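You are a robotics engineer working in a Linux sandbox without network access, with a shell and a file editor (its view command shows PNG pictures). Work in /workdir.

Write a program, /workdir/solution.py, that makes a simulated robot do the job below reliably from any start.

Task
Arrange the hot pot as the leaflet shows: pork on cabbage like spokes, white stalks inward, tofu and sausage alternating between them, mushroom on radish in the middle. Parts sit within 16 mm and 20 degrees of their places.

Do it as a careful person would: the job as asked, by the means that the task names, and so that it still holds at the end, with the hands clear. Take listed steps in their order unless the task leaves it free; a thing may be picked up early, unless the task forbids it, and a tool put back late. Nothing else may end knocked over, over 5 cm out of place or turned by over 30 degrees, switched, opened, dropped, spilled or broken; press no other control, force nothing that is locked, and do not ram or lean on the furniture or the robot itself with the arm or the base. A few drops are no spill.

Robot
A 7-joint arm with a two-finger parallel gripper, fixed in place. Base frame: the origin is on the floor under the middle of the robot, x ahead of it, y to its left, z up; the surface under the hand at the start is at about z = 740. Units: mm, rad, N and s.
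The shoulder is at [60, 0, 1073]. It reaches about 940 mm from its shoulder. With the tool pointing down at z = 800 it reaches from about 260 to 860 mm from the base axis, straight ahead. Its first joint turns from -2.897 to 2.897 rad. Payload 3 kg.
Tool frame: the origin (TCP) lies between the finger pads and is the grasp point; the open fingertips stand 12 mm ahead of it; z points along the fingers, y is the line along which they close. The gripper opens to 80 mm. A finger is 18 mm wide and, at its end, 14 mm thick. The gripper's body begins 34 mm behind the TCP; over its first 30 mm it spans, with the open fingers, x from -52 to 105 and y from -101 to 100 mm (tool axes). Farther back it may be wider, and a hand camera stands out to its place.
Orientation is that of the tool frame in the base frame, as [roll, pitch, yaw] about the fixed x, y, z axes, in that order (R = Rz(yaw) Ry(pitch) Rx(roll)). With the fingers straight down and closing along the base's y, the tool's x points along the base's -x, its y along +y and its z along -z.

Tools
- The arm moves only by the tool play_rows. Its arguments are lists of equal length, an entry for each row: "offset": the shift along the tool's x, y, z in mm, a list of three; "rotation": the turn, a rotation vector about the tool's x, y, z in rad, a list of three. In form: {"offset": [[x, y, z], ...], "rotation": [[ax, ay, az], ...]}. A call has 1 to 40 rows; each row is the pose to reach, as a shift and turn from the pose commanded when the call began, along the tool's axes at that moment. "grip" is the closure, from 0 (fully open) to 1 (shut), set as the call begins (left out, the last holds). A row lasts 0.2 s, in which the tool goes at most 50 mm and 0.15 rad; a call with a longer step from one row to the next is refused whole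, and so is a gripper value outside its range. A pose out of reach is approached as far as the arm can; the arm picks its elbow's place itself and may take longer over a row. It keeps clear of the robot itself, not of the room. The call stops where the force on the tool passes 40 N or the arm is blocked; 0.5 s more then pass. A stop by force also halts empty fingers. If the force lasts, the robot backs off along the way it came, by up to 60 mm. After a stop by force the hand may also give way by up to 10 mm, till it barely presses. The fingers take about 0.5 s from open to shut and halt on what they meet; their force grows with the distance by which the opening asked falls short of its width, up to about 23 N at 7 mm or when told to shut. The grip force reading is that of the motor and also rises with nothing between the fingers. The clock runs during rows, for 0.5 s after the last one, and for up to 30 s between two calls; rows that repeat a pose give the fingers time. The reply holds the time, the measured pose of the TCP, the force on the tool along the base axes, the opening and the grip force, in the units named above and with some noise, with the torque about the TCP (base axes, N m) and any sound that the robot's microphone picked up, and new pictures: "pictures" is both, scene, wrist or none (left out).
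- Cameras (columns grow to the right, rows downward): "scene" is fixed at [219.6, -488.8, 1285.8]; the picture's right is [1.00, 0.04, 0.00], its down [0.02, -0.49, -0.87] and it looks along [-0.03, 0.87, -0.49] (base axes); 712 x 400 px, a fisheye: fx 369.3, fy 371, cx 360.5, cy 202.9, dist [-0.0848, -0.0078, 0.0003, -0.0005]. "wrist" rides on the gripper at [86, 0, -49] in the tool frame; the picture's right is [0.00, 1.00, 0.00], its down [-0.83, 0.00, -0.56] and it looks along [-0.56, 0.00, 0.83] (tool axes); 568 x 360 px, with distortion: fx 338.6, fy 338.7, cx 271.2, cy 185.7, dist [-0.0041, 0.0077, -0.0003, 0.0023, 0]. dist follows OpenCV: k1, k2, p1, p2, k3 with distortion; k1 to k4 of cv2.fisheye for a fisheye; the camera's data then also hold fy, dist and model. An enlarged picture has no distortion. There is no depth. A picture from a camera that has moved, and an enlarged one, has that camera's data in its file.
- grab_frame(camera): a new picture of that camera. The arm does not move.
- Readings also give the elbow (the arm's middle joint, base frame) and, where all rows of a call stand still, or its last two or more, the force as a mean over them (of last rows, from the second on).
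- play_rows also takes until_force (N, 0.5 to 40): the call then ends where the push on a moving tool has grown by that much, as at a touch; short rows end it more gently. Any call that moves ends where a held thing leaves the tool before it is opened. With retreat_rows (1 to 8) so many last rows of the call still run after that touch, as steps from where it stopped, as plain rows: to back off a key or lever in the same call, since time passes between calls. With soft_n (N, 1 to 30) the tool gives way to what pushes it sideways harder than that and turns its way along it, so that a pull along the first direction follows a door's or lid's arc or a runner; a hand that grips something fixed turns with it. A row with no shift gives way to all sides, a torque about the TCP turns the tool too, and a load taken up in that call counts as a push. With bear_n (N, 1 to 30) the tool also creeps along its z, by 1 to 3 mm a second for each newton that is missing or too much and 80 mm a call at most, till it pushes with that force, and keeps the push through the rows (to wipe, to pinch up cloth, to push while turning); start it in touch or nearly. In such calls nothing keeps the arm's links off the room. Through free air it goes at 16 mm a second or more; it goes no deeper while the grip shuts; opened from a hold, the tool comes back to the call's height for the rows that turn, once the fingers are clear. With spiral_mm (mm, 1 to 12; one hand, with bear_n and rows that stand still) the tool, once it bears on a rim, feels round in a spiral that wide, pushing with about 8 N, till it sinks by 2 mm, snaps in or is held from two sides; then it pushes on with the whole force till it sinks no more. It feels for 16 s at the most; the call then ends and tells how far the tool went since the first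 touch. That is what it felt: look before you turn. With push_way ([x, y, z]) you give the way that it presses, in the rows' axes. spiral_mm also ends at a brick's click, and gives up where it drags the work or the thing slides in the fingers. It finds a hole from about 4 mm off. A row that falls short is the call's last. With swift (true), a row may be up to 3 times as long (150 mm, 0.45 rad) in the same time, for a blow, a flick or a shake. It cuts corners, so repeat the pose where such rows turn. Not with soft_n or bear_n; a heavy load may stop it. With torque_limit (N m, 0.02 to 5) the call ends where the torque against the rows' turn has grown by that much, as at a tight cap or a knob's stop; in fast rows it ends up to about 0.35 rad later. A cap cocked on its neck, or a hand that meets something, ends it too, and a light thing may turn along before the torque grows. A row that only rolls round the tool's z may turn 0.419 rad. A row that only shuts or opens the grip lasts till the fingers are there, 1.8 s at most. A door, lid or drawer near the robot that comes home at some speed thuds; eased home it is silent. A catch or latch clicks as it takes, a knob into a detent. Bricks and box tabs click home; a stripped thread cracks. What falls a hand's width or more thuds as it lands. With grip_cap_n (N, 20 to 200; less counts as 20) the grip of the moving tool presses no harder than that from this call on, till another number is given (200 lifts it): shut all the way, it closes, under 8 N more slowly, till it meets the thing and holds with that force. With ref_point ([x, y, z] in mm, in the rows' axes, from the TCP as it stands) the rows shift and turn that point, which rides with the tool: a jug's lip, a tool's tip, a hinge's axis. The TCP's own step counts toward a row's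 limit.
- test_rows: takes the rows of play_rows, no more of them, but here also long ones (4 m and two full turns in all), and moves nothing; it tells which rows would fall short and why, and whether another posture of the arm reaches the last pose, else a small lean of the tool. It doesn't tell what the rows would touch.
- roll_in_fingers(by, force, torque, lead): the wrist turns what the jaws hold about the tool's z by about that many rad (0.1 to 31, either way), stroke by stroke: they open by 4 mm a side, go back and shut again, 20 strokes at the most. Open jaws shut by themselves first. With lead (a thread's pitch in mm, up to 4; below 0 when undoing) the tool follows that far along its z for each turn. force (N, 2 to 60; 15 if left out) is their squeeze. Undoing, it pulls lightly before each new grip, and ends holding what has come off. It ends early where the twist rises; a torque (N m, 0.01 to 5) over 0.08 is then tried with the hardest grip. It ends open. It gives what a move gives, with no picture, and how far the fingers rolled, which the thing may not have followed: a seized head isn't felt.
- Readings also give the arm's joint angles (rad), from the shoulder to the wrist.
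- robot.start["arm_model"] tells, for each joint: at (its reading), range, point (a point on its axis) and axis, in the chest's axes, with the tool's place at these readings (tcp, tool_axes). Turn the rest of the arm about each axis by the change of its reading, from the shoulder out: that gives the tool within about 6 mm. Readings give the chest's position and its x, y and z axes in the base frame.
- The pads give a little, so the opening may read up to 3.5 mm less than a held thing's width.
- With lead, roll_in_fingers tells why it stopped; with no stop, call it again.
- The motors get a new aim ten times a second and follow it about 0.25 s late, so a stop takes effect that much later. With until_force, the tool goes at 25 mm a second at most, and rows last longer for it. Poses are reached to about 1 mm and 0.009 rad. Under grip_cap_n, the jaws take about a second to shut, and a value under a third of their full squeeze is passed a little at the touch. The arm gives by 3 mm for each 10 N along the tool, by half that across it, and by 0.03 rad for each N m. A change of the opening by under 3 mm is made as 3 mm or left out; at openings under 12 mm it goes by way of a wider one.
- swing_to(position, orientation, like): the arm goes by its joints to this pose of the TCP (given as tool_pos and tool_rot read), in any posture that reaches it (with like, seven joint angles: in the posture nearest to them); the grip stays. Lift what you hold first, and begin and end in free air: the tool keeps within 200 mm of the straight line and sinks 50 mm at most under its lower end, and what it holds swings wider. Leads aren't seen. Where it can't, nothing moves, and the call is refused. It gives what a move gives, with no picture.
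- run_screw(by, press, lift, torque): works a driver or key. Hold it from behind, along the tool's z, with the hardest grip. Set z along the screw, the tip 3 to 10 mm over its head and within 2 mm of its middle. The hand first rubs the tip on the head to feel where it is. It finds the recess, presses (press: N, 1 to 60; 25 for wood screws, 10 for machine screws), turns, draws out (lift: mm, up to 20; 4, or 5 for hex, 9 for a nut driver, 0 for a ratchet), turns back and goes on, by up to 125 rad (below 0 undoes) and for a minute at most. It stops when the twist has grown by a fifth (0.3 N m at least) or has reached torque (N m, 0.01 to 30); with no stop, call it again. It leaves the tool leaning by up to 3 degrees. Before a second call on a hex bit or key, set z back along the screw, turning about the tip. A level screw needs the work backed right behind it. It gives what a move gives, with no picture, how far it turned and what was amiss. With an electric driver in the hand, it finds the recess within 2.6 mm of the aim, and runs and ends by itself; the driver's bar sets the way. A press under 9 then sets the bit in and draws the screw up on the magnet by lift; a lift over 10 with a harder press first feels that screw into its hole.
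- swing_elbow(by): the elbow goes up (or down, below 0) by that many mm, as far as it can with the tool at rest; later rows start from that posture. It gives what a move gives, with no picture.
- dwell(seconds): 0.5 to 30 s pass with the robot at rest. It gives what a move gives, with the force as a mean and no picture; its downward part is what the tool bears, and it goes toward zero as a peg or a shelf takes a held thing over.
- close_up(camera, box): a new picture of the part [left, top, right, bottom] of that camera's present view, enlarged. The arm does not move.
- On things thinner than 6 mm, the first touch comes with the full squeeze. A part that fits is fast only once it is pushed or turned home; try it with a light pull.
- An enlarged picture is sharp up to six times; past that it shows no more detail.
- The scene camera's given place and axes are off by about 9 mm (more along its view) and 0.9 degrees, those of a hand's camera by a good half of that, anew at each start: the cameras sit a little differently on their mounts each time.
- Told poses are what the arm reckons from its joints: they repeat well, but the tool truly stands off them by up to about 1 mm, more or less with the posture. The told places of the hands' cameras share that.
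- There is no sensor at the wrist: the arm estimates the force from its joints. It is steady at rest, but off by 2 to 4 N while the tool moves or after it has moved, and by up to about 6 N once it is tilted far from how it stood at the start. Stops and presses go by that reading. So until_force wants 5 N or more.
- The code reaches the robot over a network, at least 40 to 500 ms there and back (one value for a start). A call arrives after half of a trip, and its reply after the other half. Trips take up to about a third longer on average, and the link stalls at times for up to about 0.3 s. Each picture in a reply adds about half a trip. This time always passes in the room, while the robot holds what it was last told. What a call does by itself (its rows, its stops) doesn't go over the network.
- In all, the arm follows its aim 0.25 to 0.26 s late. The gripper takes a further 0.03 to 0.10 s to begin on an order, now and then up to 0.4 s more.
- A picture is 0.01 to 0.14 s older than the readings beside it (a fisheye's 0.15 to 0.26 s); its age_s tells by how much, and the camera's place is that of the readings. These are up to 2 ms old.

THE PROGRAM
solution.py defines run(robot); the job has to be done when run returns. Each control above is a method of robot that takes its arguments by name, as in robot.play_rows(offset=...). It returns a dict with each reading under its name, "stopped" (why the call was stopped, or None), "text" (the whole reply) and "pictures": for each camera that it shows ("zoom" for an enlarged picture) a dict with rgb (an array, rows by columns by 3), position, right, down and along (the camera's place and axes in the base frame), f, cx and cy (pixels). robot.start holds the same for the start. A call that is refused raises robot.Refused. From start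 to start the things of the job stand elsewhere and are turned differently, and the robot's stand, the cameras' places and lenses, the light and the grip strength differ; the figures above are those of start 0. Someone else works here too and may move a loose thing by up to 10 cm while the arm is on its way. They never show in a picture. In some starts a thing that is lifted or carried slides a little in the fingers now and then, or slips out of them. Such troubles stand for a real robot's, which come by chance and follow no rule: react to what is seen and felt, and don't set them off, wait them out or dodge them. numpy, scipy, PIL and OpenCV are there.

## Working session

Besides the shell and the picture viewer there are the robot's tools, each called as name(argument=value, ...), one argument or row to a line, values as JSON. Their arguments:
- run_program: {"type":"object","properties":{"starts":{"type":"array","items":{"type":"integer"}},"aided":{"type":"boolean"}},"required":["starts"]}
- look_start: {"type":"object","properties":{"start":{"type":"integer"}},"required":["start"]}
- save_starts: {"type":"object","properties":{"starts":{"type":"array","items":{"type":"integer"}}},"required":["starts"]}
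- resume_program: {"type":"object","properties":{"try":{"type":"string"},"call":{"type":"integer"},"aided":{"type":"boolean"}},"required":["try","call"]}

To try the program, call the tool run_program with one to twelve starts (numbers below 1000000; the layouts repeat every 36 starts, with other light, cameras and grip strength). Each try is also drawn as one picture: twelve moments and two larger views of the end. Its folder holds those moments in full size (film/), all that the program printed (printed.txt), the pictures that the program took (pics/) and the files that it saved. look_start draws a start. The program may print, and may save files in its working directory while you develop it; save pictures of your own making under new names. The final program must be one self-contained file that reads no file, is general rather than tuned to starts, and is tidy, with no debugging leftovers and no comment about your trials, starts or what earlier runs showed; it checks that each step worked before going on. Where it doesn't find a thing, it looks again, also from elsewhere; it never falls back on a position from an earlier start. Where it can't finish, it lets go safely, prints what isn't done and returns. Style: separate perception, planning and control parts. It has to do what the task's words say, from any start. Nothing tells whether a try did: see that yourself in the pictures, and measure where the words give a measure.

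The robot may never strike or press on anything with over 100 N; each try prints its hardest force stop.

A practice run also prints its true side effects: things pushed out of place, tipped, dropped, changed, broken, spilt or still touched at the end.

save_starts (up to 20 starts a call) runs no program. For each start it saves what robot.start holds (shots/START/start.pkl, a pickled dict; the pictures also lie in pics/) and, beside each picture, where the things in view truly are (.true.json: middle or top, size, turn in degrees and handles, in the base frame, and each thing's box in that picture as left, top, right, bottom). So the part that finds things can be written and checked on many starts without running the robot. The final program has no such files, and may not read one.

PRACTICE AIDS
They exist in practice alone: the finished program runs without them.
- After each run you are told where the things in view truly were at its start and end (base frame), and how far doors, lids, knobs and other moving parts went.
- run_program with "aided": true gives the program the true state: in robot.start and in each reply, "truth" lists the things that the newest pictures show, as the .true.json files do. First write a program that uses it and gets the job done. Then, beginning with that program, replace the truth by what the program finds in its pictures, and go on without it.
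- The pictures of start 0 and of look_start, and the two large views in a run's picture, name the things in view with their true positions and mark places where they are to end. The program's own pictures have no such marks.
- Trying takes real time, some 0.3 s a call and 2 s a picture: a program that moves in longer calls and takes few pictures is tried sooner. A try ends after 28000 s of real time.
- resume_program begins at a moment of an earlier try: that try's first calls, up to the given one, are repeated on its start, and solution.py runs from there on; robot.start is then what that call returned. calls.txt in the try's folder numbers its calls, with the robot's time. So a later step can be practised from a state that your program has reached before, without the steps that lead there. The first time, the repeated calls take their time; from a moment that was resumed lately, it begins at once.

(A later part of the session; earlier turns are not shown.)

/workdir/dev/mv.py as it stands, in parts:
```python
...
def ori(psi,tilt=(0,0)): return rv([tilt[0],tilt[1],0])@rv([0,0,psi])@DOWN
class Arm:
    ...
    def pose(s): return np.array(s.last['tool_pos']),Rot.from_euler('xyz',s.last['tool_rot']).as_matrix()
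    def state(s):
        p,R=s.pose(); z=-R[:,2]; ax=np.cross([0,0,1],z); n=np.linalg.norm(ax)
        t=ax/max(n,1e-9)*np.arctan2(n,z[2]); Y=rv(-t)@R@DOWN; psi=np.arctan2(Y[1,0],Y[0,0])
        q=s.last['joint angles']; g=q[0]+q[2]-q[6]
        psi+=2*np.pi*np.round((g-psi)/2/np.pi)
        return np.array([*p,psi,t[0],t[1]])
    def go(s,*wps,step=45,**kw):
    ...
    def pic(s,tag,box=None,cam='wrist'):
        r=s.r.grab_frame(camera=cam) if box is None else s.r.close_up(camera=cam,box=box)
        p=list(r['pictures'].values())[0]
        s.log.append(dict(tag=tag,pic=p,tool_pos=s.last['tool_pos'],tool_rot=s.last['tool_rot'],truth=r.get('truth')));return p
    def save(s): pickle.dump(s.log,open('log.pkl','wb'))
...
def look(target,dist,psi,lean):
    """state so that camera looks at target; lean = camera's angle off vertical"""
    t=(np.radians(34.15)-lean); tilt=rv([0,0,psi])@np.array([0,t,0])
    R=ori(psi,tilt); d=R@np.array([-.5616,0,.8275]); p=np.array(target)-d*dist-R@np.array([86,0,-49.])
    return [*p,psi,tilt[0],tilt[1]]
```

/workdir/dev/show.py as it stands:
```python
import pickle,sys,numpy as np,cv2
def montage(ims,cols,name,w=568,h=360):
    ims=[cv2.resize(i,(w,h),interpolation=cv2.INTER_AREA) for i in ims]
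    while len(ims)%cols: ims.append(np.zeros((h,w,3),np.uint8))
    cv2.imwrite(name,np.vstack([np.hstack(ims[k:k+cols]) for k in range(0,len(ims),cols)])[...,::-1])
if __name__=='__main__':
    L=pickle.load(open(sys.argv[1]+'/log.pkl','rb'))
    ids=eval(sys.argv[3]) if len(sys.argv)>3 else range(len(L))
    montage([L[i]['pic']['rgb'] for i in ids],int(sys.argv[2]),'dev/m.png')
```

View /workdir/dev/m.png

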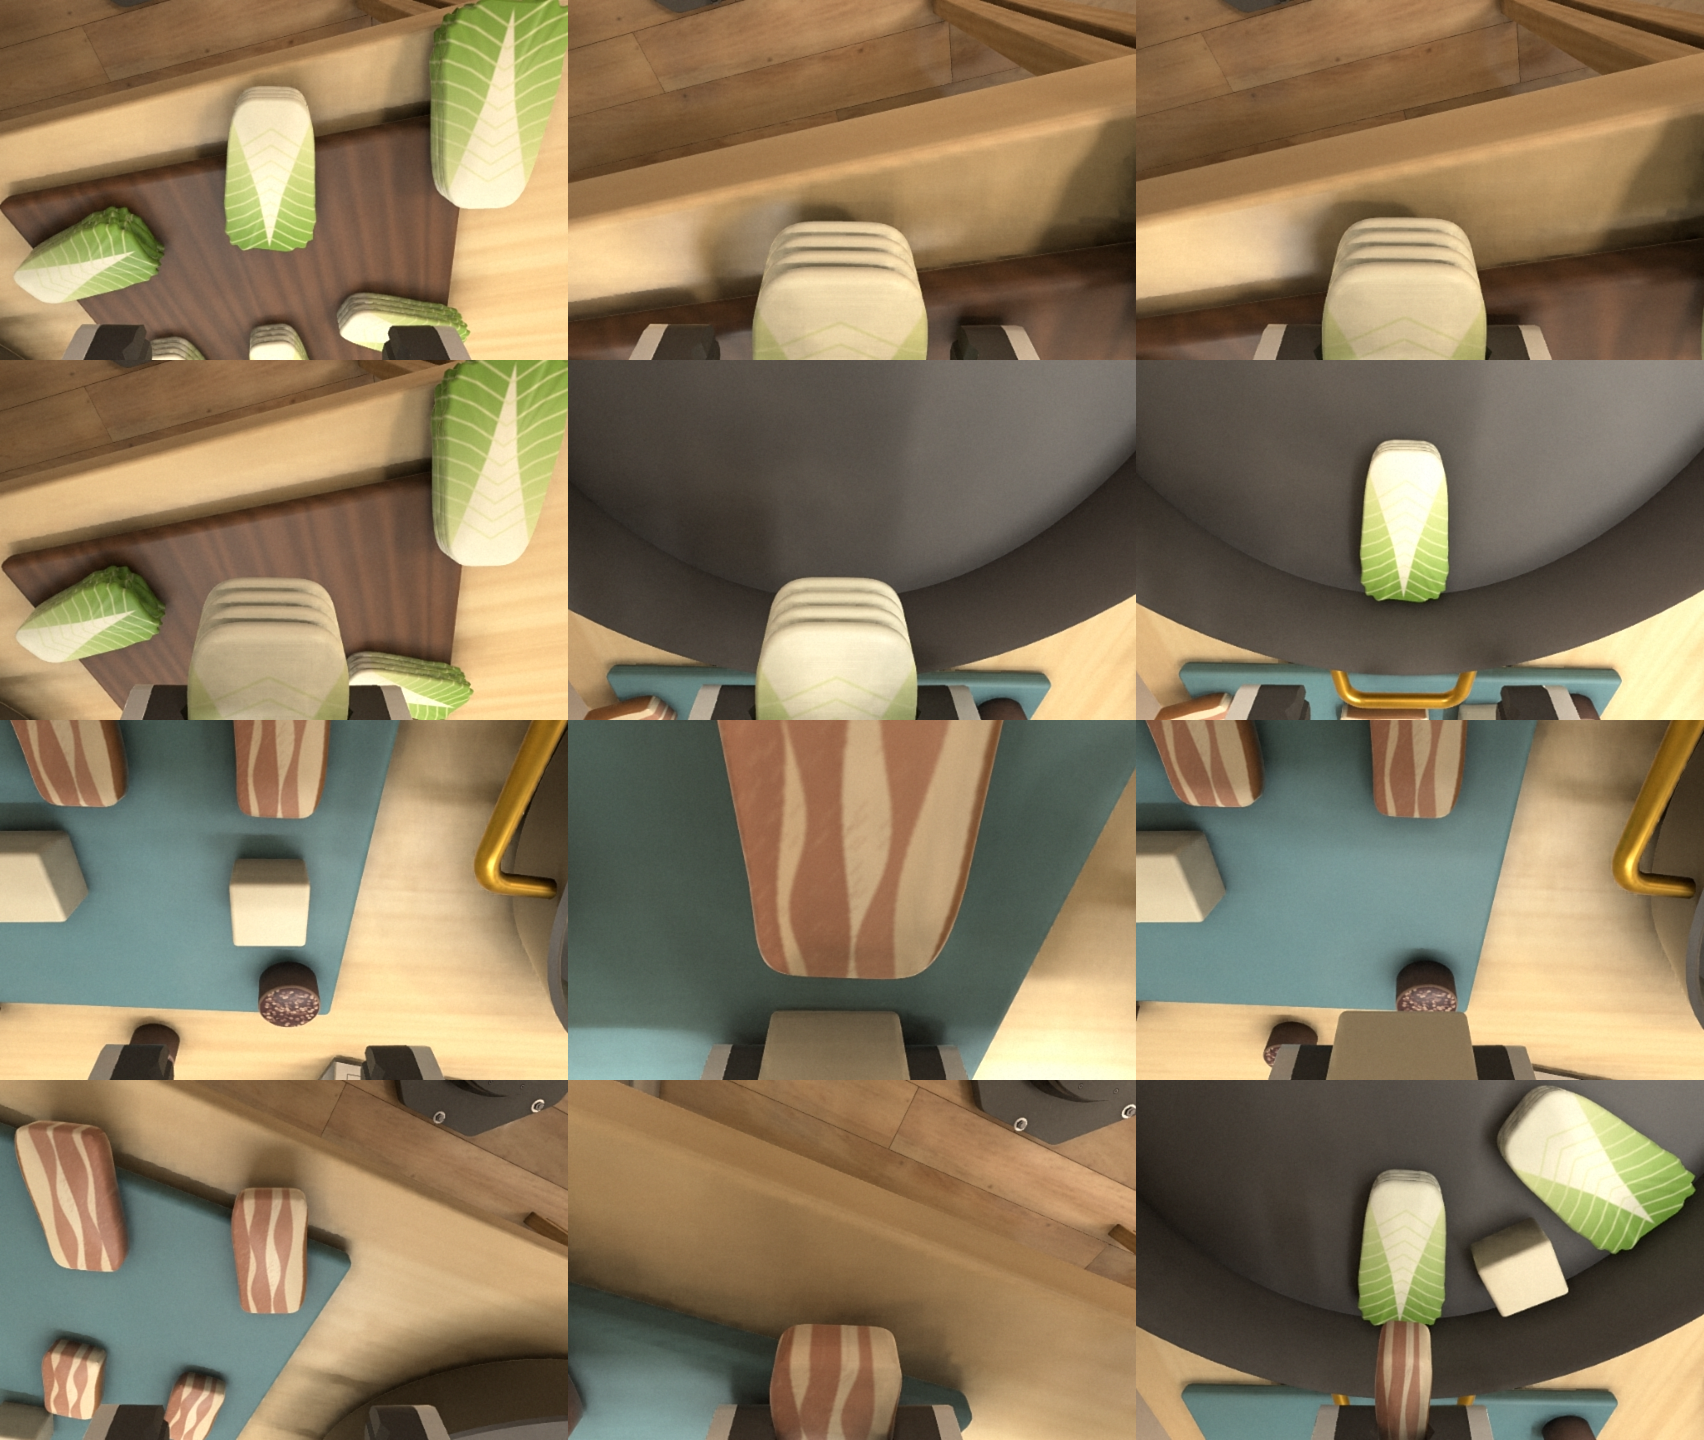

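```bash
cd /workdir; cat > dev/kin.py <<'E'
class Kinematics:
    def __init__(self, start):
        m = start["arm_model"]
        axes, origin = np.array(start["chest axes"], float).T, np.array(start["chest position"], float)
        self.zero = np.array(m["at"], float)
        self.low, self.high = np.array(m["range"], float).T
        self.points = np.array(m["point"], float) @ axes.T + origin
        self.axes = np.array(m["axis"], float) @ axes.T
        self.axes /= np.linalg.norm(self.axes, axis=1, keepdims=True)
        self.tcp = axes @ np.array(m["tcp"], float) + origin
        self.tool = Rot.from_matrix(axes @ np.array(m["tool_axes"], float).T).as_matrix()
    def forward(self, q):
        q = np.atleast_2d(q); n=len(q)
        R, t = np.tile(np.eye(3), (n, 1, 1)), np.zeros((n, 3))
        points, axes = np.empty((n, 7, 3)), np.empty((n, 7, 3))
        for j in range(7):
            points[:, j], axes[:, j] = R @ self.points[j] + t, R @ self.axes[j]
            R = R @ Rot.from_rotvec((q[:, j] - self.zero[j])[:, None] * self.axes[j]).as_matrix()
            t = points[:, j] - R @ self.points[j]
        return R @ self.tcp + t, R @ self.tool, points, axes
    def solve(self, pos, rot, q, steps=60):
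        q=np.array(q,float); low,high=self.low+.06,self.high-.06; low[3]=.55
        for k in range(steps):
            p,R,pts,ax=self.forward(q)
            e=np.hstack([(pos-p)/300,Rot.from_matrix(rot@R.transpose(0,2,1)).as_rotvec()])
            J=np.concatenate([np.cross(ax,p[:,None]-pts)/300,ax],2).transpose(0,2,1)
            pull=np.maximum(low+.15-q,0)-np.maximum(q-high+.15,0)
            pull[:,3]=np.minimum(pull[:,3],0)
            w=1/(1+400*np.abs(pull))
            pull[:,2]-=.15*q[:,2]
            if k>steps-12: pull*=0
            Jw=J*w[:,None]
            d=np.linalg.solve(Jw@J.transpose(0,2,1)+1e-4*np.eye(6),(e-(J@pull[...,None])[...,0])[...,None])
            dq=(Jw.transpose(0,2,1)@d)[...,0]+pull
            dq*=np.minimum(1,.4/np.maximum(np.abs(dq).max(1,keepdims=True),1e-9))
            q=np.clip(q+dq,low,high)
        p,R,_,_=self.forward(q)
        err=np.linalg.norm(pos-p,axis=1)+200*Rot.from_matrix(rot@R.transpose(0,2,1)).magnitude()
        return q,err
    def inverse(self,pos,rot):
        az=np.arctan2(pos[1],pos[0]-60);psi=np.arctan2(-rot[1,0],-rot[0,0])
        seeds=[]
        for q5 in(0,1,-1):
            q7=(az-psi-q5*.8+3.93)%(2*np.pi)-3.93
            seeds.append([az,.3,0,2.1,q5,.8,q7])
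        q,err=self.solve(np.tile(pos,(3,1)),np.tile(rot,(3,1,1)),seeds)
        c=err*10+np.abs(q[:,2])+.3*np.abs(q[:,4]);k=np.argmin(c)
        return q[k],err[k]
def swing(A,b):
    b=np.array(list(b)+[0]*(6-len(b)),float);R=ori(b[3],b[4:]);q,e=A.K.inverse(b[:3],R);t0=A.last['time_s']
    if e>1: print('unreachable',b,e);return False
    try: A.last=A.r.swing_to(position=b[:3].tolist(),orientation=Rot.from_matrix(R).as_euler('xyz').tolist(),like=q.tolist())
    except A.r.Refused as x: print('refused',b,q,x);return False
    L=A.last;p,R2=A.pose()
    print('swing',np.round(b,2),'dt',round(L['time_s']-t0,1),'err',np.round(p-b[:3],1),round(Rot.from_matrix(R@R2.T).magnitude(),3),'q',np.round(q,2),'dq',np.abs(L['joint angles']-q).max().round(2),L['finger_gap'],L['gripper_force'],L['stopped'])
    return True
def grip(A,w,**kw):
    t0=A.last['time_s'];A.last=L=A.r.play_rows(offset=[[0,0,0]],rotation=[[0,0,0]],grip=float(np.clip(1-w/80,0,1)),**kw);print('grip',w,'dt',round(L['time_s']-t0,1),L['finger_gap'],L['gripper_force'])
E
cat > dev/e4.py <<'E'
def run(robot):
    A=Arm(robot);A.K=Kinematics(robot.start);th=robot.start['truth']
    pot=[t for t in th if t['name']=='shallow pot'][0];c=np.array(pot['centre'][:2]);a=np.radians(pot['yaw']);U=np.array([np.cos(a),np.sin(a)]);V=np.array([-U[1],U[0]])
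    psi=a+np.pi/2
    swing(A,look([*(c-330*U+V*120),750],300,psi,np.radians(15)));print(A.last['text']);r=robot.close_up(camera='wrist',box=[100,100,468,340])
    print([t['name'] for t in r['truth']])
    th=th+[t for t in r['truth'] if t['name'][:3] in('rad','shi')]
    def best(p,y,per):
        az=np.arctan2(p[1],p[0]-60);return y+np.round((az+.3-y)/per)*per
    def pp(t,r,ang,zb,w,ws,per=np.pi,dy=0):
        p=np.array(t['centre'][:2]);z=t['foot_top_z'][0]+12+2.5;y=best(p,np.radians(t['yaw'])+dy,per)
        print('=====',t['name'],t['centre'],t['yaw'])
        grip(A,min(80,w+16))
        if not swing(A,[*p,850,y]): return
        A.go([*p,z,A.state()[3]],step=25)
        for x in ws: grip(A,x)
        A.pic('shut')
        A.go([*p,850,A.state()[3]]);A.pic('held')
        q=c+r*(np.cos(ang)*U+np.sin(ang)*V);y=best(q,a+ang+dy,np.pi)
        swing(A,[*q,850,y]);L=robot.dwell(seconds=10);print(L['finger_gap'],L['gripper_force']);A.pic('over')
        A.go([*q,zb+12+2.5+1,A.state()[3]],step=25)
        grip(A,w+6)
        A.go([*q,850,A.state()[3]]);A.pic('done')
        print([(x['name'],x['centre'],x['size'],x['yaw'],x['tilt']) for x in A.log[-1]['truth'] if np.hypot(*(x['centre'][:2]-q))<20],q,np.degrees(a+ang))
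    def f(n): return [t for t in th if t['name'].startswith(n) and t['tilt']<3]
    P=f('pork')
    pp(P[0],83,0,746,33,[31]);pp(P[1],83,np.pi/3,746,33,[29]);pp(P[2],83,2*np.pi/3,746,33,[26]);pp(P[3],83,np.pi,746,62,[58],dy=np.pi/2)
    pp(f('cab')[1],87,4*np.pi/3,746,42,[42,39,36])
    for t in f('rad'): pp(t,0,0,746,56,[57,54,51])
    for t in f('shi'): pp(t,0,0,764,44,[45,42,39])
    pp(f('tofu')[0],106,11*np.pi/6,746,32,[33,30],np.pi/2)
    pp(f('blood')[0],106,9.7*np.pi/6,746,33,[34,31,28],np.pi/2)
    A.save()
E
cat dev/mv.py dev/kin.py dev/e4.py > solution.py
```

```text
(no output)
```

run_program(
  starts=[8],
  aided=true,
)

```text
start 8: the program ran to its end; ended at 150 s after 91 calls; force stops 0; side effects: hp pork3 broken; picture: runs/007_start8/film.png
truly, at the start (base frame, mm): shallow pot middle [435.0, -143.0, 765.0], turned -89.0 degrees; cabbage stack middle [279.0, 322.0, 759.0], turned 169.0 degrees; pork slice middle [294.0, -388.0, 758.0], turned 22.0 degrees; tofu cube middle [494.0, -391.0, 764.0], turned -87.0 degrees; cabbage stack middle [288.0, 230.0, 760.0], turned -14.0 degrees; pork slice middle [301.0, -472.0, 758.0], turned -163.0 degrees; tofu cube middle [487.0, -493.0, 764.0], turned 94.0 degrees; cabbage stack middle [317.0, 121.0, 760.0], turned 102.0 degrees; pork slice middle [316.0, -594.0, 754.0], turned -18.0 degrees; tofu cube middle [508.0, -598.0, 759.0], turned -133.0 degrees; cabbage stack middle [417.0, 283.0, 760.0], turned 57.0 degrees; pork slice middle [425.0, -390.0, 758.0], turned 0.0 degrees; blood sausage slice middle [629.0, -464.0, 750.0], turned 83.0 degrees; cabbage stack middle [445.0, 199.0, 760.0], turned -2.0 degrees; pork slice middle [425.0, -464.0, 758.0], turned 2.0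 degrees; blood sausage slice middle [594.0, -571.0, 758.0], turned 80.0 degrees
truly, at the end (base frame, mm): shallow pot middle [435.0, -143.0, 765.0], turned -89.0 degrees; cabbage stack middle [279.0, 322.0, 759.0], turned 169.0 degrees; pork slice middle [436.0, -225.0, 752.0], turned -92.0 degrees; tofu cube middle [384.0, -236.0, 758.0], turned -29.0 degrees; cabbage stack middle [288.0, 230.0, 760.0], turned -14.0 degrees; pork slice middle [508.0, -184.0, 752.0], turned 148.0 degrees; tofu cube middle [487.0, -493.0, 764.0], turned 94.0 degrees; cabbage stack middle [317.0, 121.0, 760.0], turned 102.0 degrees; pork slice middle [316.0, -594.0, 754.0], turned -18.0 degrees; tofu cube middle [508.0, -598.0, 759.0], turned -133.0 degrees; pork slice middle [425.0, -390.0, 758.0], turned -3.0 degrees; blood sausage slice middle [337.0, -183.0, 756.0], turned 107.0 degrees; cabbage stack middle [445.0, 199.0, 760.0], turned -2.0 degrees; pork slice middle [434.0, -60.0, 752.0], turned 91.0 degrees; blood sausage slice middle [594.0, -571.0, 758.0], turned 80.0 degrees; cabbage stack middle [443.0, 125.0, 760.0], turned 0.0 degrees
09  0.    0.61 -0.79] dq 0.01 47.9 0.0 None
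go [ 494.   -391.    766.5     0.05    0.      0.  ] err [ 0.5   -0.5    0.1   -0.002 -0.003 -0.002] q [-0.721, 0.627, -0.012, 2.058, 0.014, 0.454, -0.794] F [-2.1, 0.0, 1.4] 47.9 0.1
grip 33 dt 0.8 33.0 0.1
grip 30 dt 0.8 31.1 10.1
go [ 494.   -391.    850.      0.05    0.      0.  ] err [-0.5  0.1  0.2  0.  -0.  -0. ] q [-0.717, 0.436, -0.016, 2.096, 0.012, 0.609, -0.792] F [-2.7, -1.3, -0.4] 31.1 9.9
swing [ 383.61 -235.71  850.      1.06    0.      0.  ] dt 2.1 err [-0.  -0.2  0.3] 0.002 q [-0.63  0.04 -0.    2.73 -0.    0.37 -1.69] dq 0.04 31.1 9.7 None
31.1 10.2
go [ 383.61 -235.71  761.5     1.07    0.      0.  ] err [ 0.49  -0.29  -0.5   -0.002  0.003  0.   ] q [-0.651, 0.356, 0.014, 2.67, -0.033, 0.117, -1.67] F [-2.4, 1.7, 0.4] 31.1 10.5
grip 38 dt 0.8 38.0 0.1
go [ 383.61 -235.71  850.      1.06    0.      0.  ] err [-0.91   0.91  -0.1   -0.     0.002 -0.   ] q [-0.674, 0.04, 0.044, 2.731, -0.002, 0.37, -1.691] F [-1.5, 0.2, 0.5] 38.0 0.1
[('tofu cube', [384.0, -236.0, 758.0], [32.0, 32.0, 24.0], -29.0, 0)] [ 383.61018025 -235.70968896] 240.99999999999997
===== blood sausage slice [629.0, -464.0, 750.0] 83.0
grip 49 dt 0.8 49.1 0.1
swing [ 629.   -464.    850.     -0.12    0.      0.  ] dt 2.9 err [-0.2 -0.2 -0.6] 0.003 q [-0.68  0.84 -0.    1.38  0.    0.92 -0.56] dq 0.01 49.1 0.0 None
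go [ 629.   -464.    754.5    -0.12    0.      0.  ] err [ 0.7   -0.3    1.4    0.002 -0.002  0.   ] q [-0.677, 1.018, -0.009, 1.318, 0.009, 0.805, -0.565] F [-2.7, 1.5, -0.1] 49.1 0.0
grip 34 dt 1.0 34.0 0.0
grip 31 dt 0.7 31.1 14.1
grip 28 dt 1.3 29.6 11.9
go [ 629.   -464.    850.     -0.12    0.      0.  ] err [-0.3    0.1    0.    -0.    -0.002 -0.002] q [-0.674, 0.836, -0.012, 1.386, 0.01, 0.918, -0.565] F [-1.4, 1.4, 0.8] 29.6 11.0
swing [ 336.72 -182.71  850.      0.38    0.      0.  ] dt 3.3 err [-0.   0.4 -0.2] 0.004 q [-0.58 -0.11 -0.01  2.94 -0.    0.32 -0.97] dq 0.02 29.6 11.6 None
29.6 11.4
go [ 336.72 -182.71  761.5     0.38    0.      0.  ] err [ 0.681 -0.192  0.4   -0.    -0.     0.004] q [-0.585, 0.278, -0.005, 2.875, -0.03, -0.007, -0.941] F [-2.3, -0.8, -0.4] 29.6 10.7
grip 39 dt 0.9 38.6 0.0
go [ 336.72 -182.71  850.      0.38    0.      0.  ] err [-1.219 -0.492  0.6   -0.    -0.003 -0.005] q [-0.606, -0.119, 0.021, 2.946, 0.007, 0.311, -0.97] F [-1.9, -0.6, 1.0] 38.6 0.1
[('blood sausage slice', [337.0, -183.0, 756.0], [33.0, 33.0, 20.0], 107.0, 0)] [ 336.71851142 -182.7082989 ] 201.99999999999994
```

```bash
cd /workdir; d=$(ls -d runs/*start8 | tail -1); grep -v "^go" $d/printed.txt | sed -E 's/ +/ /g' | cut -c1-160
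```

```text
swing [536.67 188.82 965.28 0.02 -0.01 0.33] dt 1.8 err [ 0. 0.1 -0.5] 0.003 q [0.34 0.2 0. 2.05 0.11 1.21 0.27] dq 0.0 80.0 0.0 None
time_s: 1.8
tool_pos: [536.7, 188.9, 964.8]
tool_rot: [-3.142, -0.337, -3.126]
ft_force: [-1.7, -0.2, -1.9]
moment: [0.1, -0.05, -0.1]
finger_gap: 80.0
gripper_force: 0.0
joint angles: [0.337, 0.199, 0.005, 2.053, 0.112, 1.211, 0.271]
elbow: [194.9, 48.2, 1365.9]
chest position: [0.2, 0.3, 1072.9]
chest axes: [[1.0, 0.0, -0.0001], [0.0, 1.0, -0.0002], [0.0001, 0.0002, 1.0]]
['shallow pot', 'cabbage stack', 'pork slice', 'tofu cube', 'cabbage stack', 'pork slice', 'tofu cube', 'cabbage stack', 'pork slice', 'tofu cube', 'cabbage sta
===== pork slice [294.0, -388.0, 758.0] 22.0
grip 49 dt 1.0 48.9 0.1
swing [ 294. -388. 850. 0.38 0. 0. ] dt 3.0 err [-0.1 0.3 -0.3] 0.002 q [-1.03 0.16 -0. 2.56 -0. 0.43 -1.41] dq 0.03 48.9 0.0 None
grip 31 dt 1.1 29.4 2.1
swing [ 436.45 -225.99 850. -1.55 0. 0. ] dt 4.1 err [ 0.3 -0.1 -0.4] 0.005 q [-0.54 0.13 -0. 2.6 -0. 0.41 1.01] dq 0.02 29.4 1.8 None
29.4 1.9
grip 39 dt 0.9 39.5 0.1
[('pork slice', [436.0, -225.0, 752.0], [62.0, 33.0, 12.0], -92.0, 0)] [ 436.44854973 -225.9873587 ] -89.0
===== pork slice [301.0, -472.0, 758.0] -163.0
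grip 49 dt 1.0 49.4 0.1
swing [ 301. -472. 850. 0.3 0. 0. ] dt 4.0 err [ 0.4 -0.1 0.3] 0.007 q [-1.1 0.32 -0. 2.3 0. 0.53 -1.4 ] dq 0.01 49.4 0.0 None
grip 29 dt 1.1 27.3 3.4
swing [ 507.59 -183.24 850. -0.51 0. 0. ] dt 2.9 err [ 0.3 0.4 -0.1] 0.007 q [-0.39 0.22 -0. 2.46 0. 0.47 0.12] dq 0.02 27.5 3.8 None
27.5 3.5
grip 39 dt 1.0 39.5 0.0
[('pork slice', [508.0, -184.0, 752.0], [62.0, 33.0, 12.0], 148.0, 0)] [ 507.59343569 -183.23919848] -29.000000000000004
===== pork slice [425.0, -390.0, 758.0] 0.0
grip 49 dt 1.0 49.6 0.1
swing [ 425. -390. 850. 0. 0. 0.] dt 2.1 err [-0.5 -0.1 0.1] 0.007 q [-0.82 0.33 -0. 2.28 0. 0.53 -0.82] dq 0.02 49.6 0.0 None
grip 26 dt 1.1 25.4 0.0
swing [ 506.14 -100.25 850. 0.54 0. 0. ] dt 2.5 err [ 0.3 -0.9 -0.2] 0.004 q [-0.22 0.17 -0. 2.54 -0. 0.43 -0.76] dq 0.02 25.6 0.1 None
25.6 0.1
grip 39 dt 0.9 38.6 0.0
[] [ 506.14488596 -100.25183978] 30.999999999999993
===== pork slice [425.0, -464.0, 758.0] 2.0
grip 78 dt 1.8 77.7 0.2
swing [ 425. -464. 850. -1.54 0. 0. ] dt 2.7 err [0. 0. 0.2] 0.002 q [-0.9 0.45 0. 2.07 0. 0.62 0.63] dq 0.01 77.7 0.1 None
grip 58 dt 1.4 58.0 1.1
swing [433.55 -60.01 850. 0.02 0. 0. ] dt 2.0 err [0. 0.5 0. ] 0.006 q [-0.16 -0. -0. 2.8 -0. 0.35 -0.18] dq 0.08 58.0 1.0 None
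58.0 0.8
grip 68 dt 1.0 67.8 0.0
[('pork slice', [434.0, -60.0, 752.0], [62.0, 33.0, 12.0], 91.0, 0)] [433.55145027 -60.0126413 ] 91.0
===== cabbage stack [317.0, 121.0, 760.0] 102.0
grip 58 dt 1.1 58.0 0.2
refused [317. 121. 850. 1.78023584 0. 0. ] [ 1.53781259 -1.30797417 -1.58820163 2.95231056 -1.53727753 1.30967154 -0.43854473] it found no way there; nothing mo
===== tofu cube [494.0, -391.0, 764.0] -87.0
grip 48 dt 1.0 47.9 0.0
swing [ 494. -391. 850. 0.05 0. 0. ] dt 1.9 err [ 0.1 -0.2 -0.3] 0.004 q [-0.73 0.44 -0. 2.09 0. 0.61 -0.79] dq 0.01 47.9 0.0 None
grip 33 dt 0.8 33.0 0.1
grip 30 dt 0.8 31.1 10.1
swing [ 383.61 -235.71 850. 1.06 0. 0. ] dt 2.1 err [-0. -0.2 0.3] 0.002 q [-0.63 0.04 -0. 2.73 -0. 0.37 -1.69] dq 0.04 31.1 9.7 None
31.1 10.2
grip 38 dt 0.8 38.0 0.1
[('tofu cube', [384.0, -236.0, 758.0], [32.0, 32.0, 24.0], -29.0, 0)] [ 383.61018025 -235.70968896] 240.99999999999997
===== blood sausage slice [629.0, -464.0, 750.0] 83.0
grip 49 dt 0.8 49.1 0.1
swing [ 629. -464. 850. -0.12 0. 0. ] dt 2.9 err [-0.2 -0.2 -0.6] 0.003 q [-0.68 0.84 -0. 1.38 0. 0.92 -0.56] dq 0.01 49.1 0.0 None
grip 34 dt 1.0 34.0 0.0
grip 31 dt 0.7 31.1 14.1
grip 28 dt 1.3 29.6 11.9
swing [ 336.72 -182.71 850. 0.38 0. 0. ] dt 3.3 err [-0. 0.4 -0.2] 0.004 q [-0.58 -0.11 -0.01 2.94 -0. 0.32 -0.97] dq 0.02 29.6 11.6 None
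29.6 11.4
grip 39 dt 0.9 38.6 0.0
[('blood sausage slice', [337.0, -183.0, 756.0], [33.0, 33.0, 20.0], 107.0, 0)] [ 336.71851142 -182.7082989 ] 201.99999999999994
```

```bash
cd /workdir; d=runs/007_start8; python3 dev/show.py $d 3 "[0,1,4,8,9,11]"; grep -A9 "425.0, -390" $d/printed.txt | cut -c1-220 | head -8; grep refused $d/printed.txt
```

```text
===== pork slice [425.0, -390.0, 758.0] 0.0
grip 49 dt 1.0 49.6 0.1
swing [ 425. -390.  850.    0.    0.    0.] dt 2.1 err [-0.5 -0.1  0.1] 0.007 q [-0.82  0.33 -0.    2.28  0.    0.53 -0.82] dq 0.02 49.6 0.0 None
go [ 425.  -390.   766.5    0.     0.     0. ] err [ 0.3   -0.6    0.2   -0.002 -0.004  0.003] q [-0.791, 0.536, -0.024, 2.239, 0.023, 0.367, -0.834] F [-1.9, 0.5, 1.7] 49.6 0.1
grip 26 dt 1.1 25.4 0.0
go [ 425. -390.  850.    0.    0.    0.] err [ 0.1    0.6   -0.6    0.002 -0.004  0.002] q [-0.78, 0.328, -0.035, 2.283, 0.014, 0.531, -0.829] F [-2.9, -1.0, 0.4] 25.6 0.0
swing [ 506.14 -100.25  850.      0.54    0.      0.  ] dt 2.5 err [ 0.3 -0.9 -0.2] 0.004 q [-0.22  0.17 -0.    2.54 -0.    0.43 -0.76] dq 0.02 25.6 0.1 None
25.6 0.1
refused [317.         121.         850.           1.78023584   0.           0.        ] [ 1.53781259 -1.30797417 -1.58820163  2.95231056 -1.53727753  1.30967154 -0.43854473] it found no way there; nothing moved
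```

View /workdir/dev/m.png

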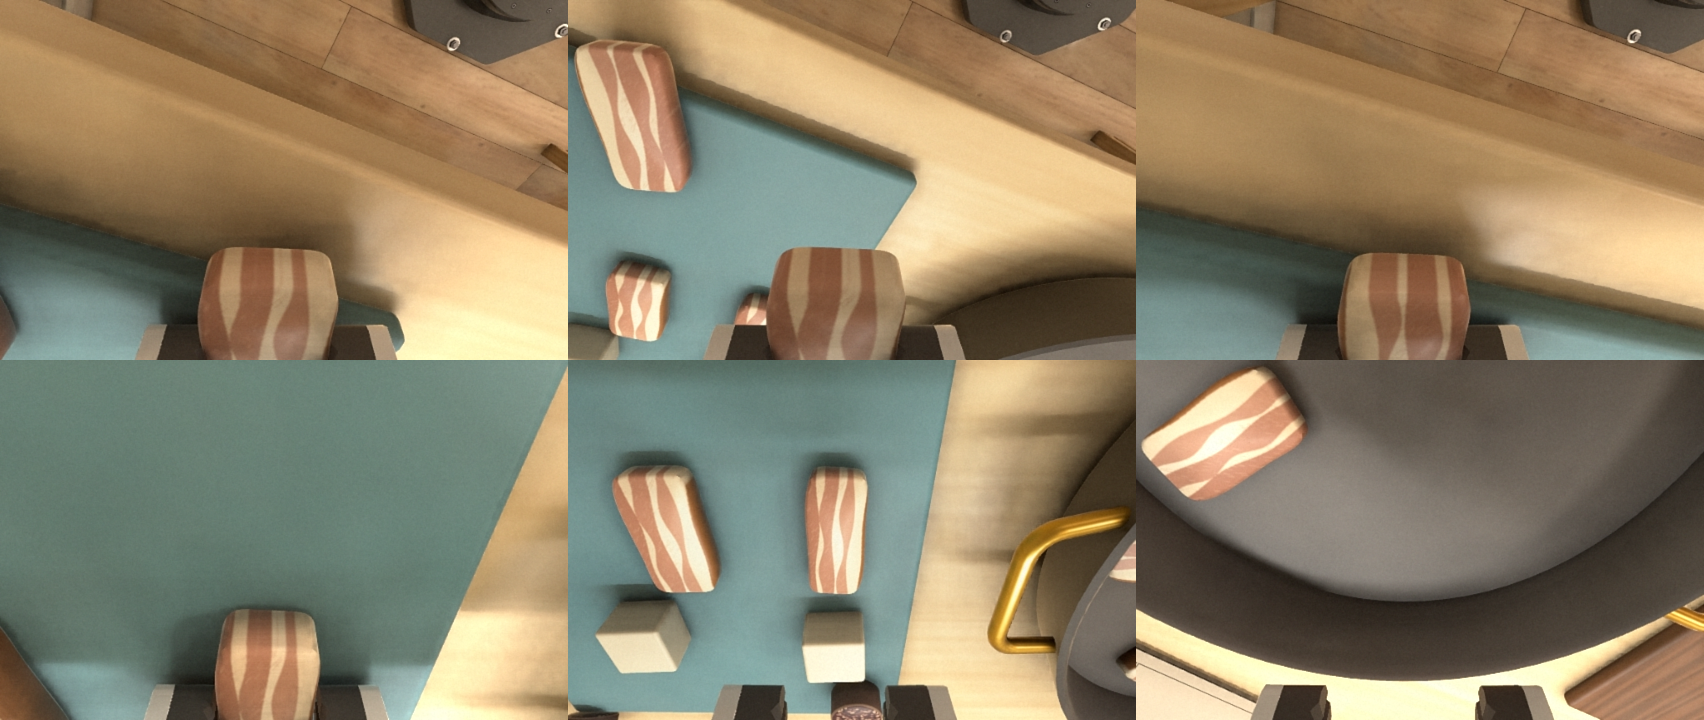

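```bash
cd /workdir; cat > dev/e5.py <<'E'
def run(robot):
    A=Arm(robot);th=robot.start['truth']
    A.log.append(dict(tag='start',pic=robot.start['pictures']['wrist'],tool_pos=A.last['tool_pos'],tool_rot=A.last['tool_rot'],truth=th))
    pot=[t for t in th if t['name']=='shallow pot'][0];c=np.array(pot['centre'][:2]);a=np.radians(pot['yaw']);U=np.array([np.cos(a),np.sin(a)]);V=np.array([-U[1],U[0]])
    r=robot.test_rows(offset=[[0,0,0],[0,0,0],[0,0,0],[0,0,0],[-700,0,0]],rotation=[[0,0,-1.5],[0,0,-3],[0,0,2*np.pi-4.5],[0,0,-3],[0,0,0]]);print({k:v for k,v in r.items()})
    r=robot.test_rows(offset=[[0,0,10]],rotation=[[0,0,0]]);print(r['text'])
    s=A.state();az=np.arctan2(s[1],s[0])
    A.go([*s[:2],1120,s[3]],look([560*np.cos(az),560*np.sin(az),765],480,az,np.radians(22)));A.pic('lookout')
    az=np.arctan2(c[1],c[0]-60)
    for dp,dist,lean in[(0,420,10),(-1.3,430,30),(1.5,430,30),(3.1,450,15)]:
        A.go(look([*c,770],dist,az+dp,np.radians(lean)));A.pic('pot')
    psi=a+np.pi/2
    for u,v,lean in[(340,-100,5),(340,100,25),(0,200,30),(-340,100,25),(-340,-100,5)]:
        A.go(look([*(c+u*U+v*V),755],430,psi,np.radians(lean)));A.pic('survey')
    A.pic('scene',cam='scene')
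    A.save()
E
cat dev/mv.py dev/e5.py > solution.py
```

```text
(no output)
```

run_program(
  starts=[0],
  aided=true,
)

```text
start 0: the program ran to its end; ended at 36 s after 25 calls; force stops 0; side effects: none; picture: runs/008_start0/film.png
truly, at the start (base frame, mm): shallow pot middle [607.0, -99.0, 765.0], turned -90.0 degrees; cabbage stack middle [443.0, 361.0, 755.0], turned 7.0 degrees; pork slice middle [431.0, -374.0, 758.0], turned 26.0 degrees; tofu cube middle [625.0, -350.0, 764.0], turned -84.0 degrees; cabbage stack middle [447.0, 224.0, 760.0], turned 171.0 degrees; pork slice middle [466.0, -432.0, 758.0], turned 4.0 degrees; tofu cube middle [629.0, -424.0, 764.0], turned -85.0 degrees; cabbage stack middle [489.0, 157.0, 760.0], turned 2.0 degrees; pork slice middle [487.0, -521.0, 758.0], turned 93.0 degrees; tofu cube middle [588.0, -515.0, 764.0], turned -6.0 degrees; cabbage stack middle [536.0, 314.0, 760.0], turned 80.0 degrees; pork slice middle [566.0, -354.0, 758.0], turned 94.0 degrees; blood sausage slice middle [779.0, -418.0, 750.0], turned -78.0 degrees; cabbage stack middle [593.0, 240.0, 760.0], turned 4.0 degrees; pork slice middle [560.0, -427.0, 758.0], turned 5.0 degrees; cabbage stack middle [599.0, 166.0, 760.0], turned 6.0 degrees
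truly, at the end (base frame, mm): shallow pot middle [607.0, -99.0, 765.0], turned -90.0 degrees; cabbage stack middle [443.0, 361.0, 755.0], turned 7.0 degrees; pork slice middle [431.0, -374.0, 758.0], turned 26.0 degrees; tofu cube middle [625.0, -350.0, 764.0], turned -84.0 degrees; cabbage stack middle [447.0, 224.0, 760.0], turned 171.0 degrees; pork slice middle [466.0, -432.0, 758.0], turned 4.0 degrees; tofu cube middle [629.0, -424.0, 764.0], turned -85.0 degrees; cabbage stack middle [489.0, 157.0, 760.0], turned 2.0 degrees; pork slice middle [487.0, -521.0, 758.0], turned 93.0 degrees; tofu cube middle [588.0, -515.0, 764.0], turned -6.0 degrees; cabbage stack middle [536.0, 314.0, 760.0], turned 80.0 degrees; pork slice middle [566.0, -354.0, 758.0], turned 94.0 degrees; blood sausage slice middle [779.0, -418.0, 750.0], turned -78.0 degrees; cabbage stack middle [593.0, 240.0, 760.0], turned 4.0 degrees; pork slice middle [560.0, -427.0, 758.0], turned 5.0 degrees; cabbage stack middle [599.0, 166.0, 760.0], turned 6.0 degrees
2.0], 'yaw': 94.0, 'tilt': 0, 'foot_top_z': [752.0, 764.0]}, {'name': 'blood sausage slice', 'centre': [779.0, -418.0, 750.0], 'size': [33.0, 33.0, 20.0], 'yaw': -78.0, 'tilt': 0, 'foot_top_z': [740.0, 760.0]}, {'name': 'cabbage stack', 'centre': [593.0, 240.0, 760.0], 'size': [78.0, 42.0, 16.0], 'yaw': 4.0, 'tilt': 0, 'foot_top_z': [752.0, 768.0]}, {'name': 'pork slice', 'centre': [560.0, -427.0, 758.0], 'size': [62.0, 33.0, 12.0], 'yaw': 5.0, 'tilt': 0, 'foot_top_z': [752.0, 764.0]}, {'name': 'cabbage stack', 'centre': [599.0, 166.0, 760.0], 'size': [78.0, 42.0, 16.0], 'yaw': 6.0, 'tilt': 0, 'foot_top_z': [752.0, 768.0]}], 'pictures': {}}
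every row is in reach
go [ 396.92  220.04 1144.04    0.51   -0.1     0.19] err [ 0.081 -0.139  0.064  0.004 -0.003  0.001] q [0.62, -0.351, -0.042, 2.218, 0.0, 1.489, 0.073] F [1.2, 1.2, -1.0] 80.0 0.0
go [ 592.62  -96.4  1103.74   -0.18    0.08    0.41] err [-0.724 -1.502 -0.737 -0.005  0.007 -0.002] q [0.199, 0.255, -0.435, 1.632, 0.087, 1.698, -0.068] F [0.3, 0.6, -1.2] 80.0 0.0
go [ 594.83   33.32 1087.27   -1.48    0.07    0.01] err [-1.026  0.683  0.527 -0.003 -0.002  0.   ] q [0.386, -0.052, -0.339, 2.082, 0.058, 1.11, 1.504] F [-0.4, -0.3, -1.7] 80.0 0.0
go [ 574.15 -227.75 1087.27    1.32   -0.07    0.02] err [-0.246  0.95  -0.073  0.004  0.001 -0.002] q [0.168, 0.028, -0.567, 2.002, -0.063, 1.105, -1.696] F [1.7, 0.1, -0.5] 80.0 0.0
go [ 657.17 -110.25 1130.17    2.92   -0.07   -0.33] err [ 0.133 -0.648 -0.072 -0.003 -0.003 -0.   ] q [0.264, -0.026, -0.44, 2.047, -0.038, 0.784, -3.075] F [1.9, 0.7, -2.2] 80.0 0.0
go [ 520.66 -439.   1098.7     0.      0.      0.51] err [ 0.341  0.3   -0.503  0.001  0.001  0.002] q [-0.12, 0.717, -0.853, 1.175, 0.12, 1.784, -0.916] F [-1.1, 1.4, -0.7] 80.0 0.1
go [ 602.28 -439.   1082.65    0.      0.      0.16] err [-0.182  0.     0.554 -0.001  0.006  0.001] q [-0.159, 0.723, -0.796, 1.157, 0.375, 1.555, -0.869] F [0.1, 1.0, -0.2] 80.0 0.0
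go [ 674.12  -99.   1072.27    0.      0.      0.07] err [-0.324  0.3   -0.973  0.002 -0.006 -0.   ] q [0.529, 0.358, -0.787, 1.698, 0.239, 1.265, -0.318] F [1.4, -0.3, -0.1] 80.0 0.0
go [ 602.28  241.   1082.65    0.      0.      0.16] err [-0.182  0.     0.554 -0.004  0.002 -0.006] q [0.935, 0.253, -0.595, 1.73, 0.201, 1.351, 0.29] F [0.3, -0.1, 0.2] 80.0 0.1
go [ 520.66  241.   1098.7     0.      0.      0.51] err [ 1.341 -1.1    1.097  0.007 -0.002  0.001] q [0.899, 0.232, -0.557, 1.695, 0.281, 1.738, 0.297] F [0.6, -1.0, -1.5] 80.0 0.1
```

```bash
cd /workdir; d=$(ls -d runs/*start0 | tail -1); head -c 2500 $d/printed.txt;  python3 dev/show.py $d 3
```

```text
{'stopped': None, 'text': 'would fall short: row 5 (row 5: the arm is stretched; short by 330.0 mm and 1.414 rad; no clear posture reaches the last pose from here)', 'would fall short': 'row 5 (row 5: the arm is stretched; short by 330.0 mm and 1.414 rad; no clear posture reaches the last pose from here)', 'truth': [{'name': 'shallow pot', 'centre': [607.0, -99.0, 765.0], 'size': [365.0, 300.0, 51.0], 'yaw': -90.0, 'tilt': 0, 'foot_top_z': [740.0, 791.0]}, {'name': 'cabbage stack', 'centre': [443.0, 361.0, 755.0], 'size': [78.0, 42.0, 16.0], 'yaw': 7.0, 'tilt': 20, 'foot_top_z': [740.0, 770.0]}, {'name': 'pork slice', 'centre': [431.0, -374.0, 758.0], 'size': [62.0, 33.0, 12.0], 'yaw': 26.0, 'tilt': 0, 'foot_top_z': [752.0, 764.0]}, {'name': 'tofu cube', 'centre': [625.0, -350.0, 764.0], 'size': [32.0, 32.0, 24.0], 'yaw': -84.0, 'tilt': 0, 'foot_top_z': [752.0, 776.0]}, {'name': 'cabbage stack', 'centre': [447.0, 224.0, 760.0], 'size': [78.0, 42.0, 16.0], 'yaw': 171.0, 'tilt': 0, 'foot_top_z': [752.0, 768.0]}, {'name': 'pork slice', 'centre': [466.0, -432.0, 758.0], 'size': [62.0, 33.0, 12.0], 'yaw': 4.0, 'tilt':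 0, 'foot_top_z': [752.0, 764.0]}, {'name': 'tofu cube', 'centre': [629.0, -424.0, 764.0], 'size': [32.0, 32.0, 24.0], 'yaw': -85.0, 'tilt': 0, 'foot_top_z': [752.0, 776.0]}, {'name': 'cabbage stack', 'centre': [489.0, 157.0, 760.0], 'size': [78.0, 42.0, 16.0], 'yaw': 2.0, 'tilt': 0, 'foot_top_z': [752.0, 768.0]}, {'name': 'pork slice', 'centre': [487.0, -521.0, 758.0], 'size': [62.0, 33.0, 12.0], 'yaw': 93.0, 'tilt': 0, 'foot_top_z': [752.0, 764.0]}, {'name': 'tofu cube', 'centre': [588.0, -515.0, 764.0], 'size': [32.0, 32.0, 24.0], 'yaw': -6.0, 'tilt': 0, 'foot_top_z': [752.0, 776.0]}, {'name': 'cabbage stack', 'centre': [536.0, 314.0, 760.0], 'size': [78.0, 42.0, 16.0], 'yaw': 80.0, 'tilt': 0, 'foot_top_z': [752.0, 768.0]}, {'name': 'pork slice', 'centre': [566.0, -354.0, 758.0], 'size': [62.0, 33.0, 12.0], 'yaw': 94.0, 'tilt': 0, 'foot_top_z': [752.0, 764.0]}, {'name': 'blood sausage slice', 'centre': [779.0, -418.0, 750.0], 'size': [33.0, 33.0, 20.0], 'yaw': -78.0, 'tilt': 0, 'foot_top_z': [740.0, 760.0]}, {'name': 'cabbage stack', 'centre': [593.0, 240.0, 760.0], 'size': [78.0, 42.0, 16.0], 'yaw': 4.0, 'tilt': 0, 'foot_top_z': [752.0, 768.0]}, {'name': 'pork slice', 'centre': [560.0, -427.0, 758.0], 'size': [62.0, 33.0, 12.0], 'yaw': 5.0, 'tilt': 0, 'foot_top_z': [752.0, 764.0]}, {'name': 'cabbage stack', 'centre': [599.0, 166.0, 760.0], 'siz
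```

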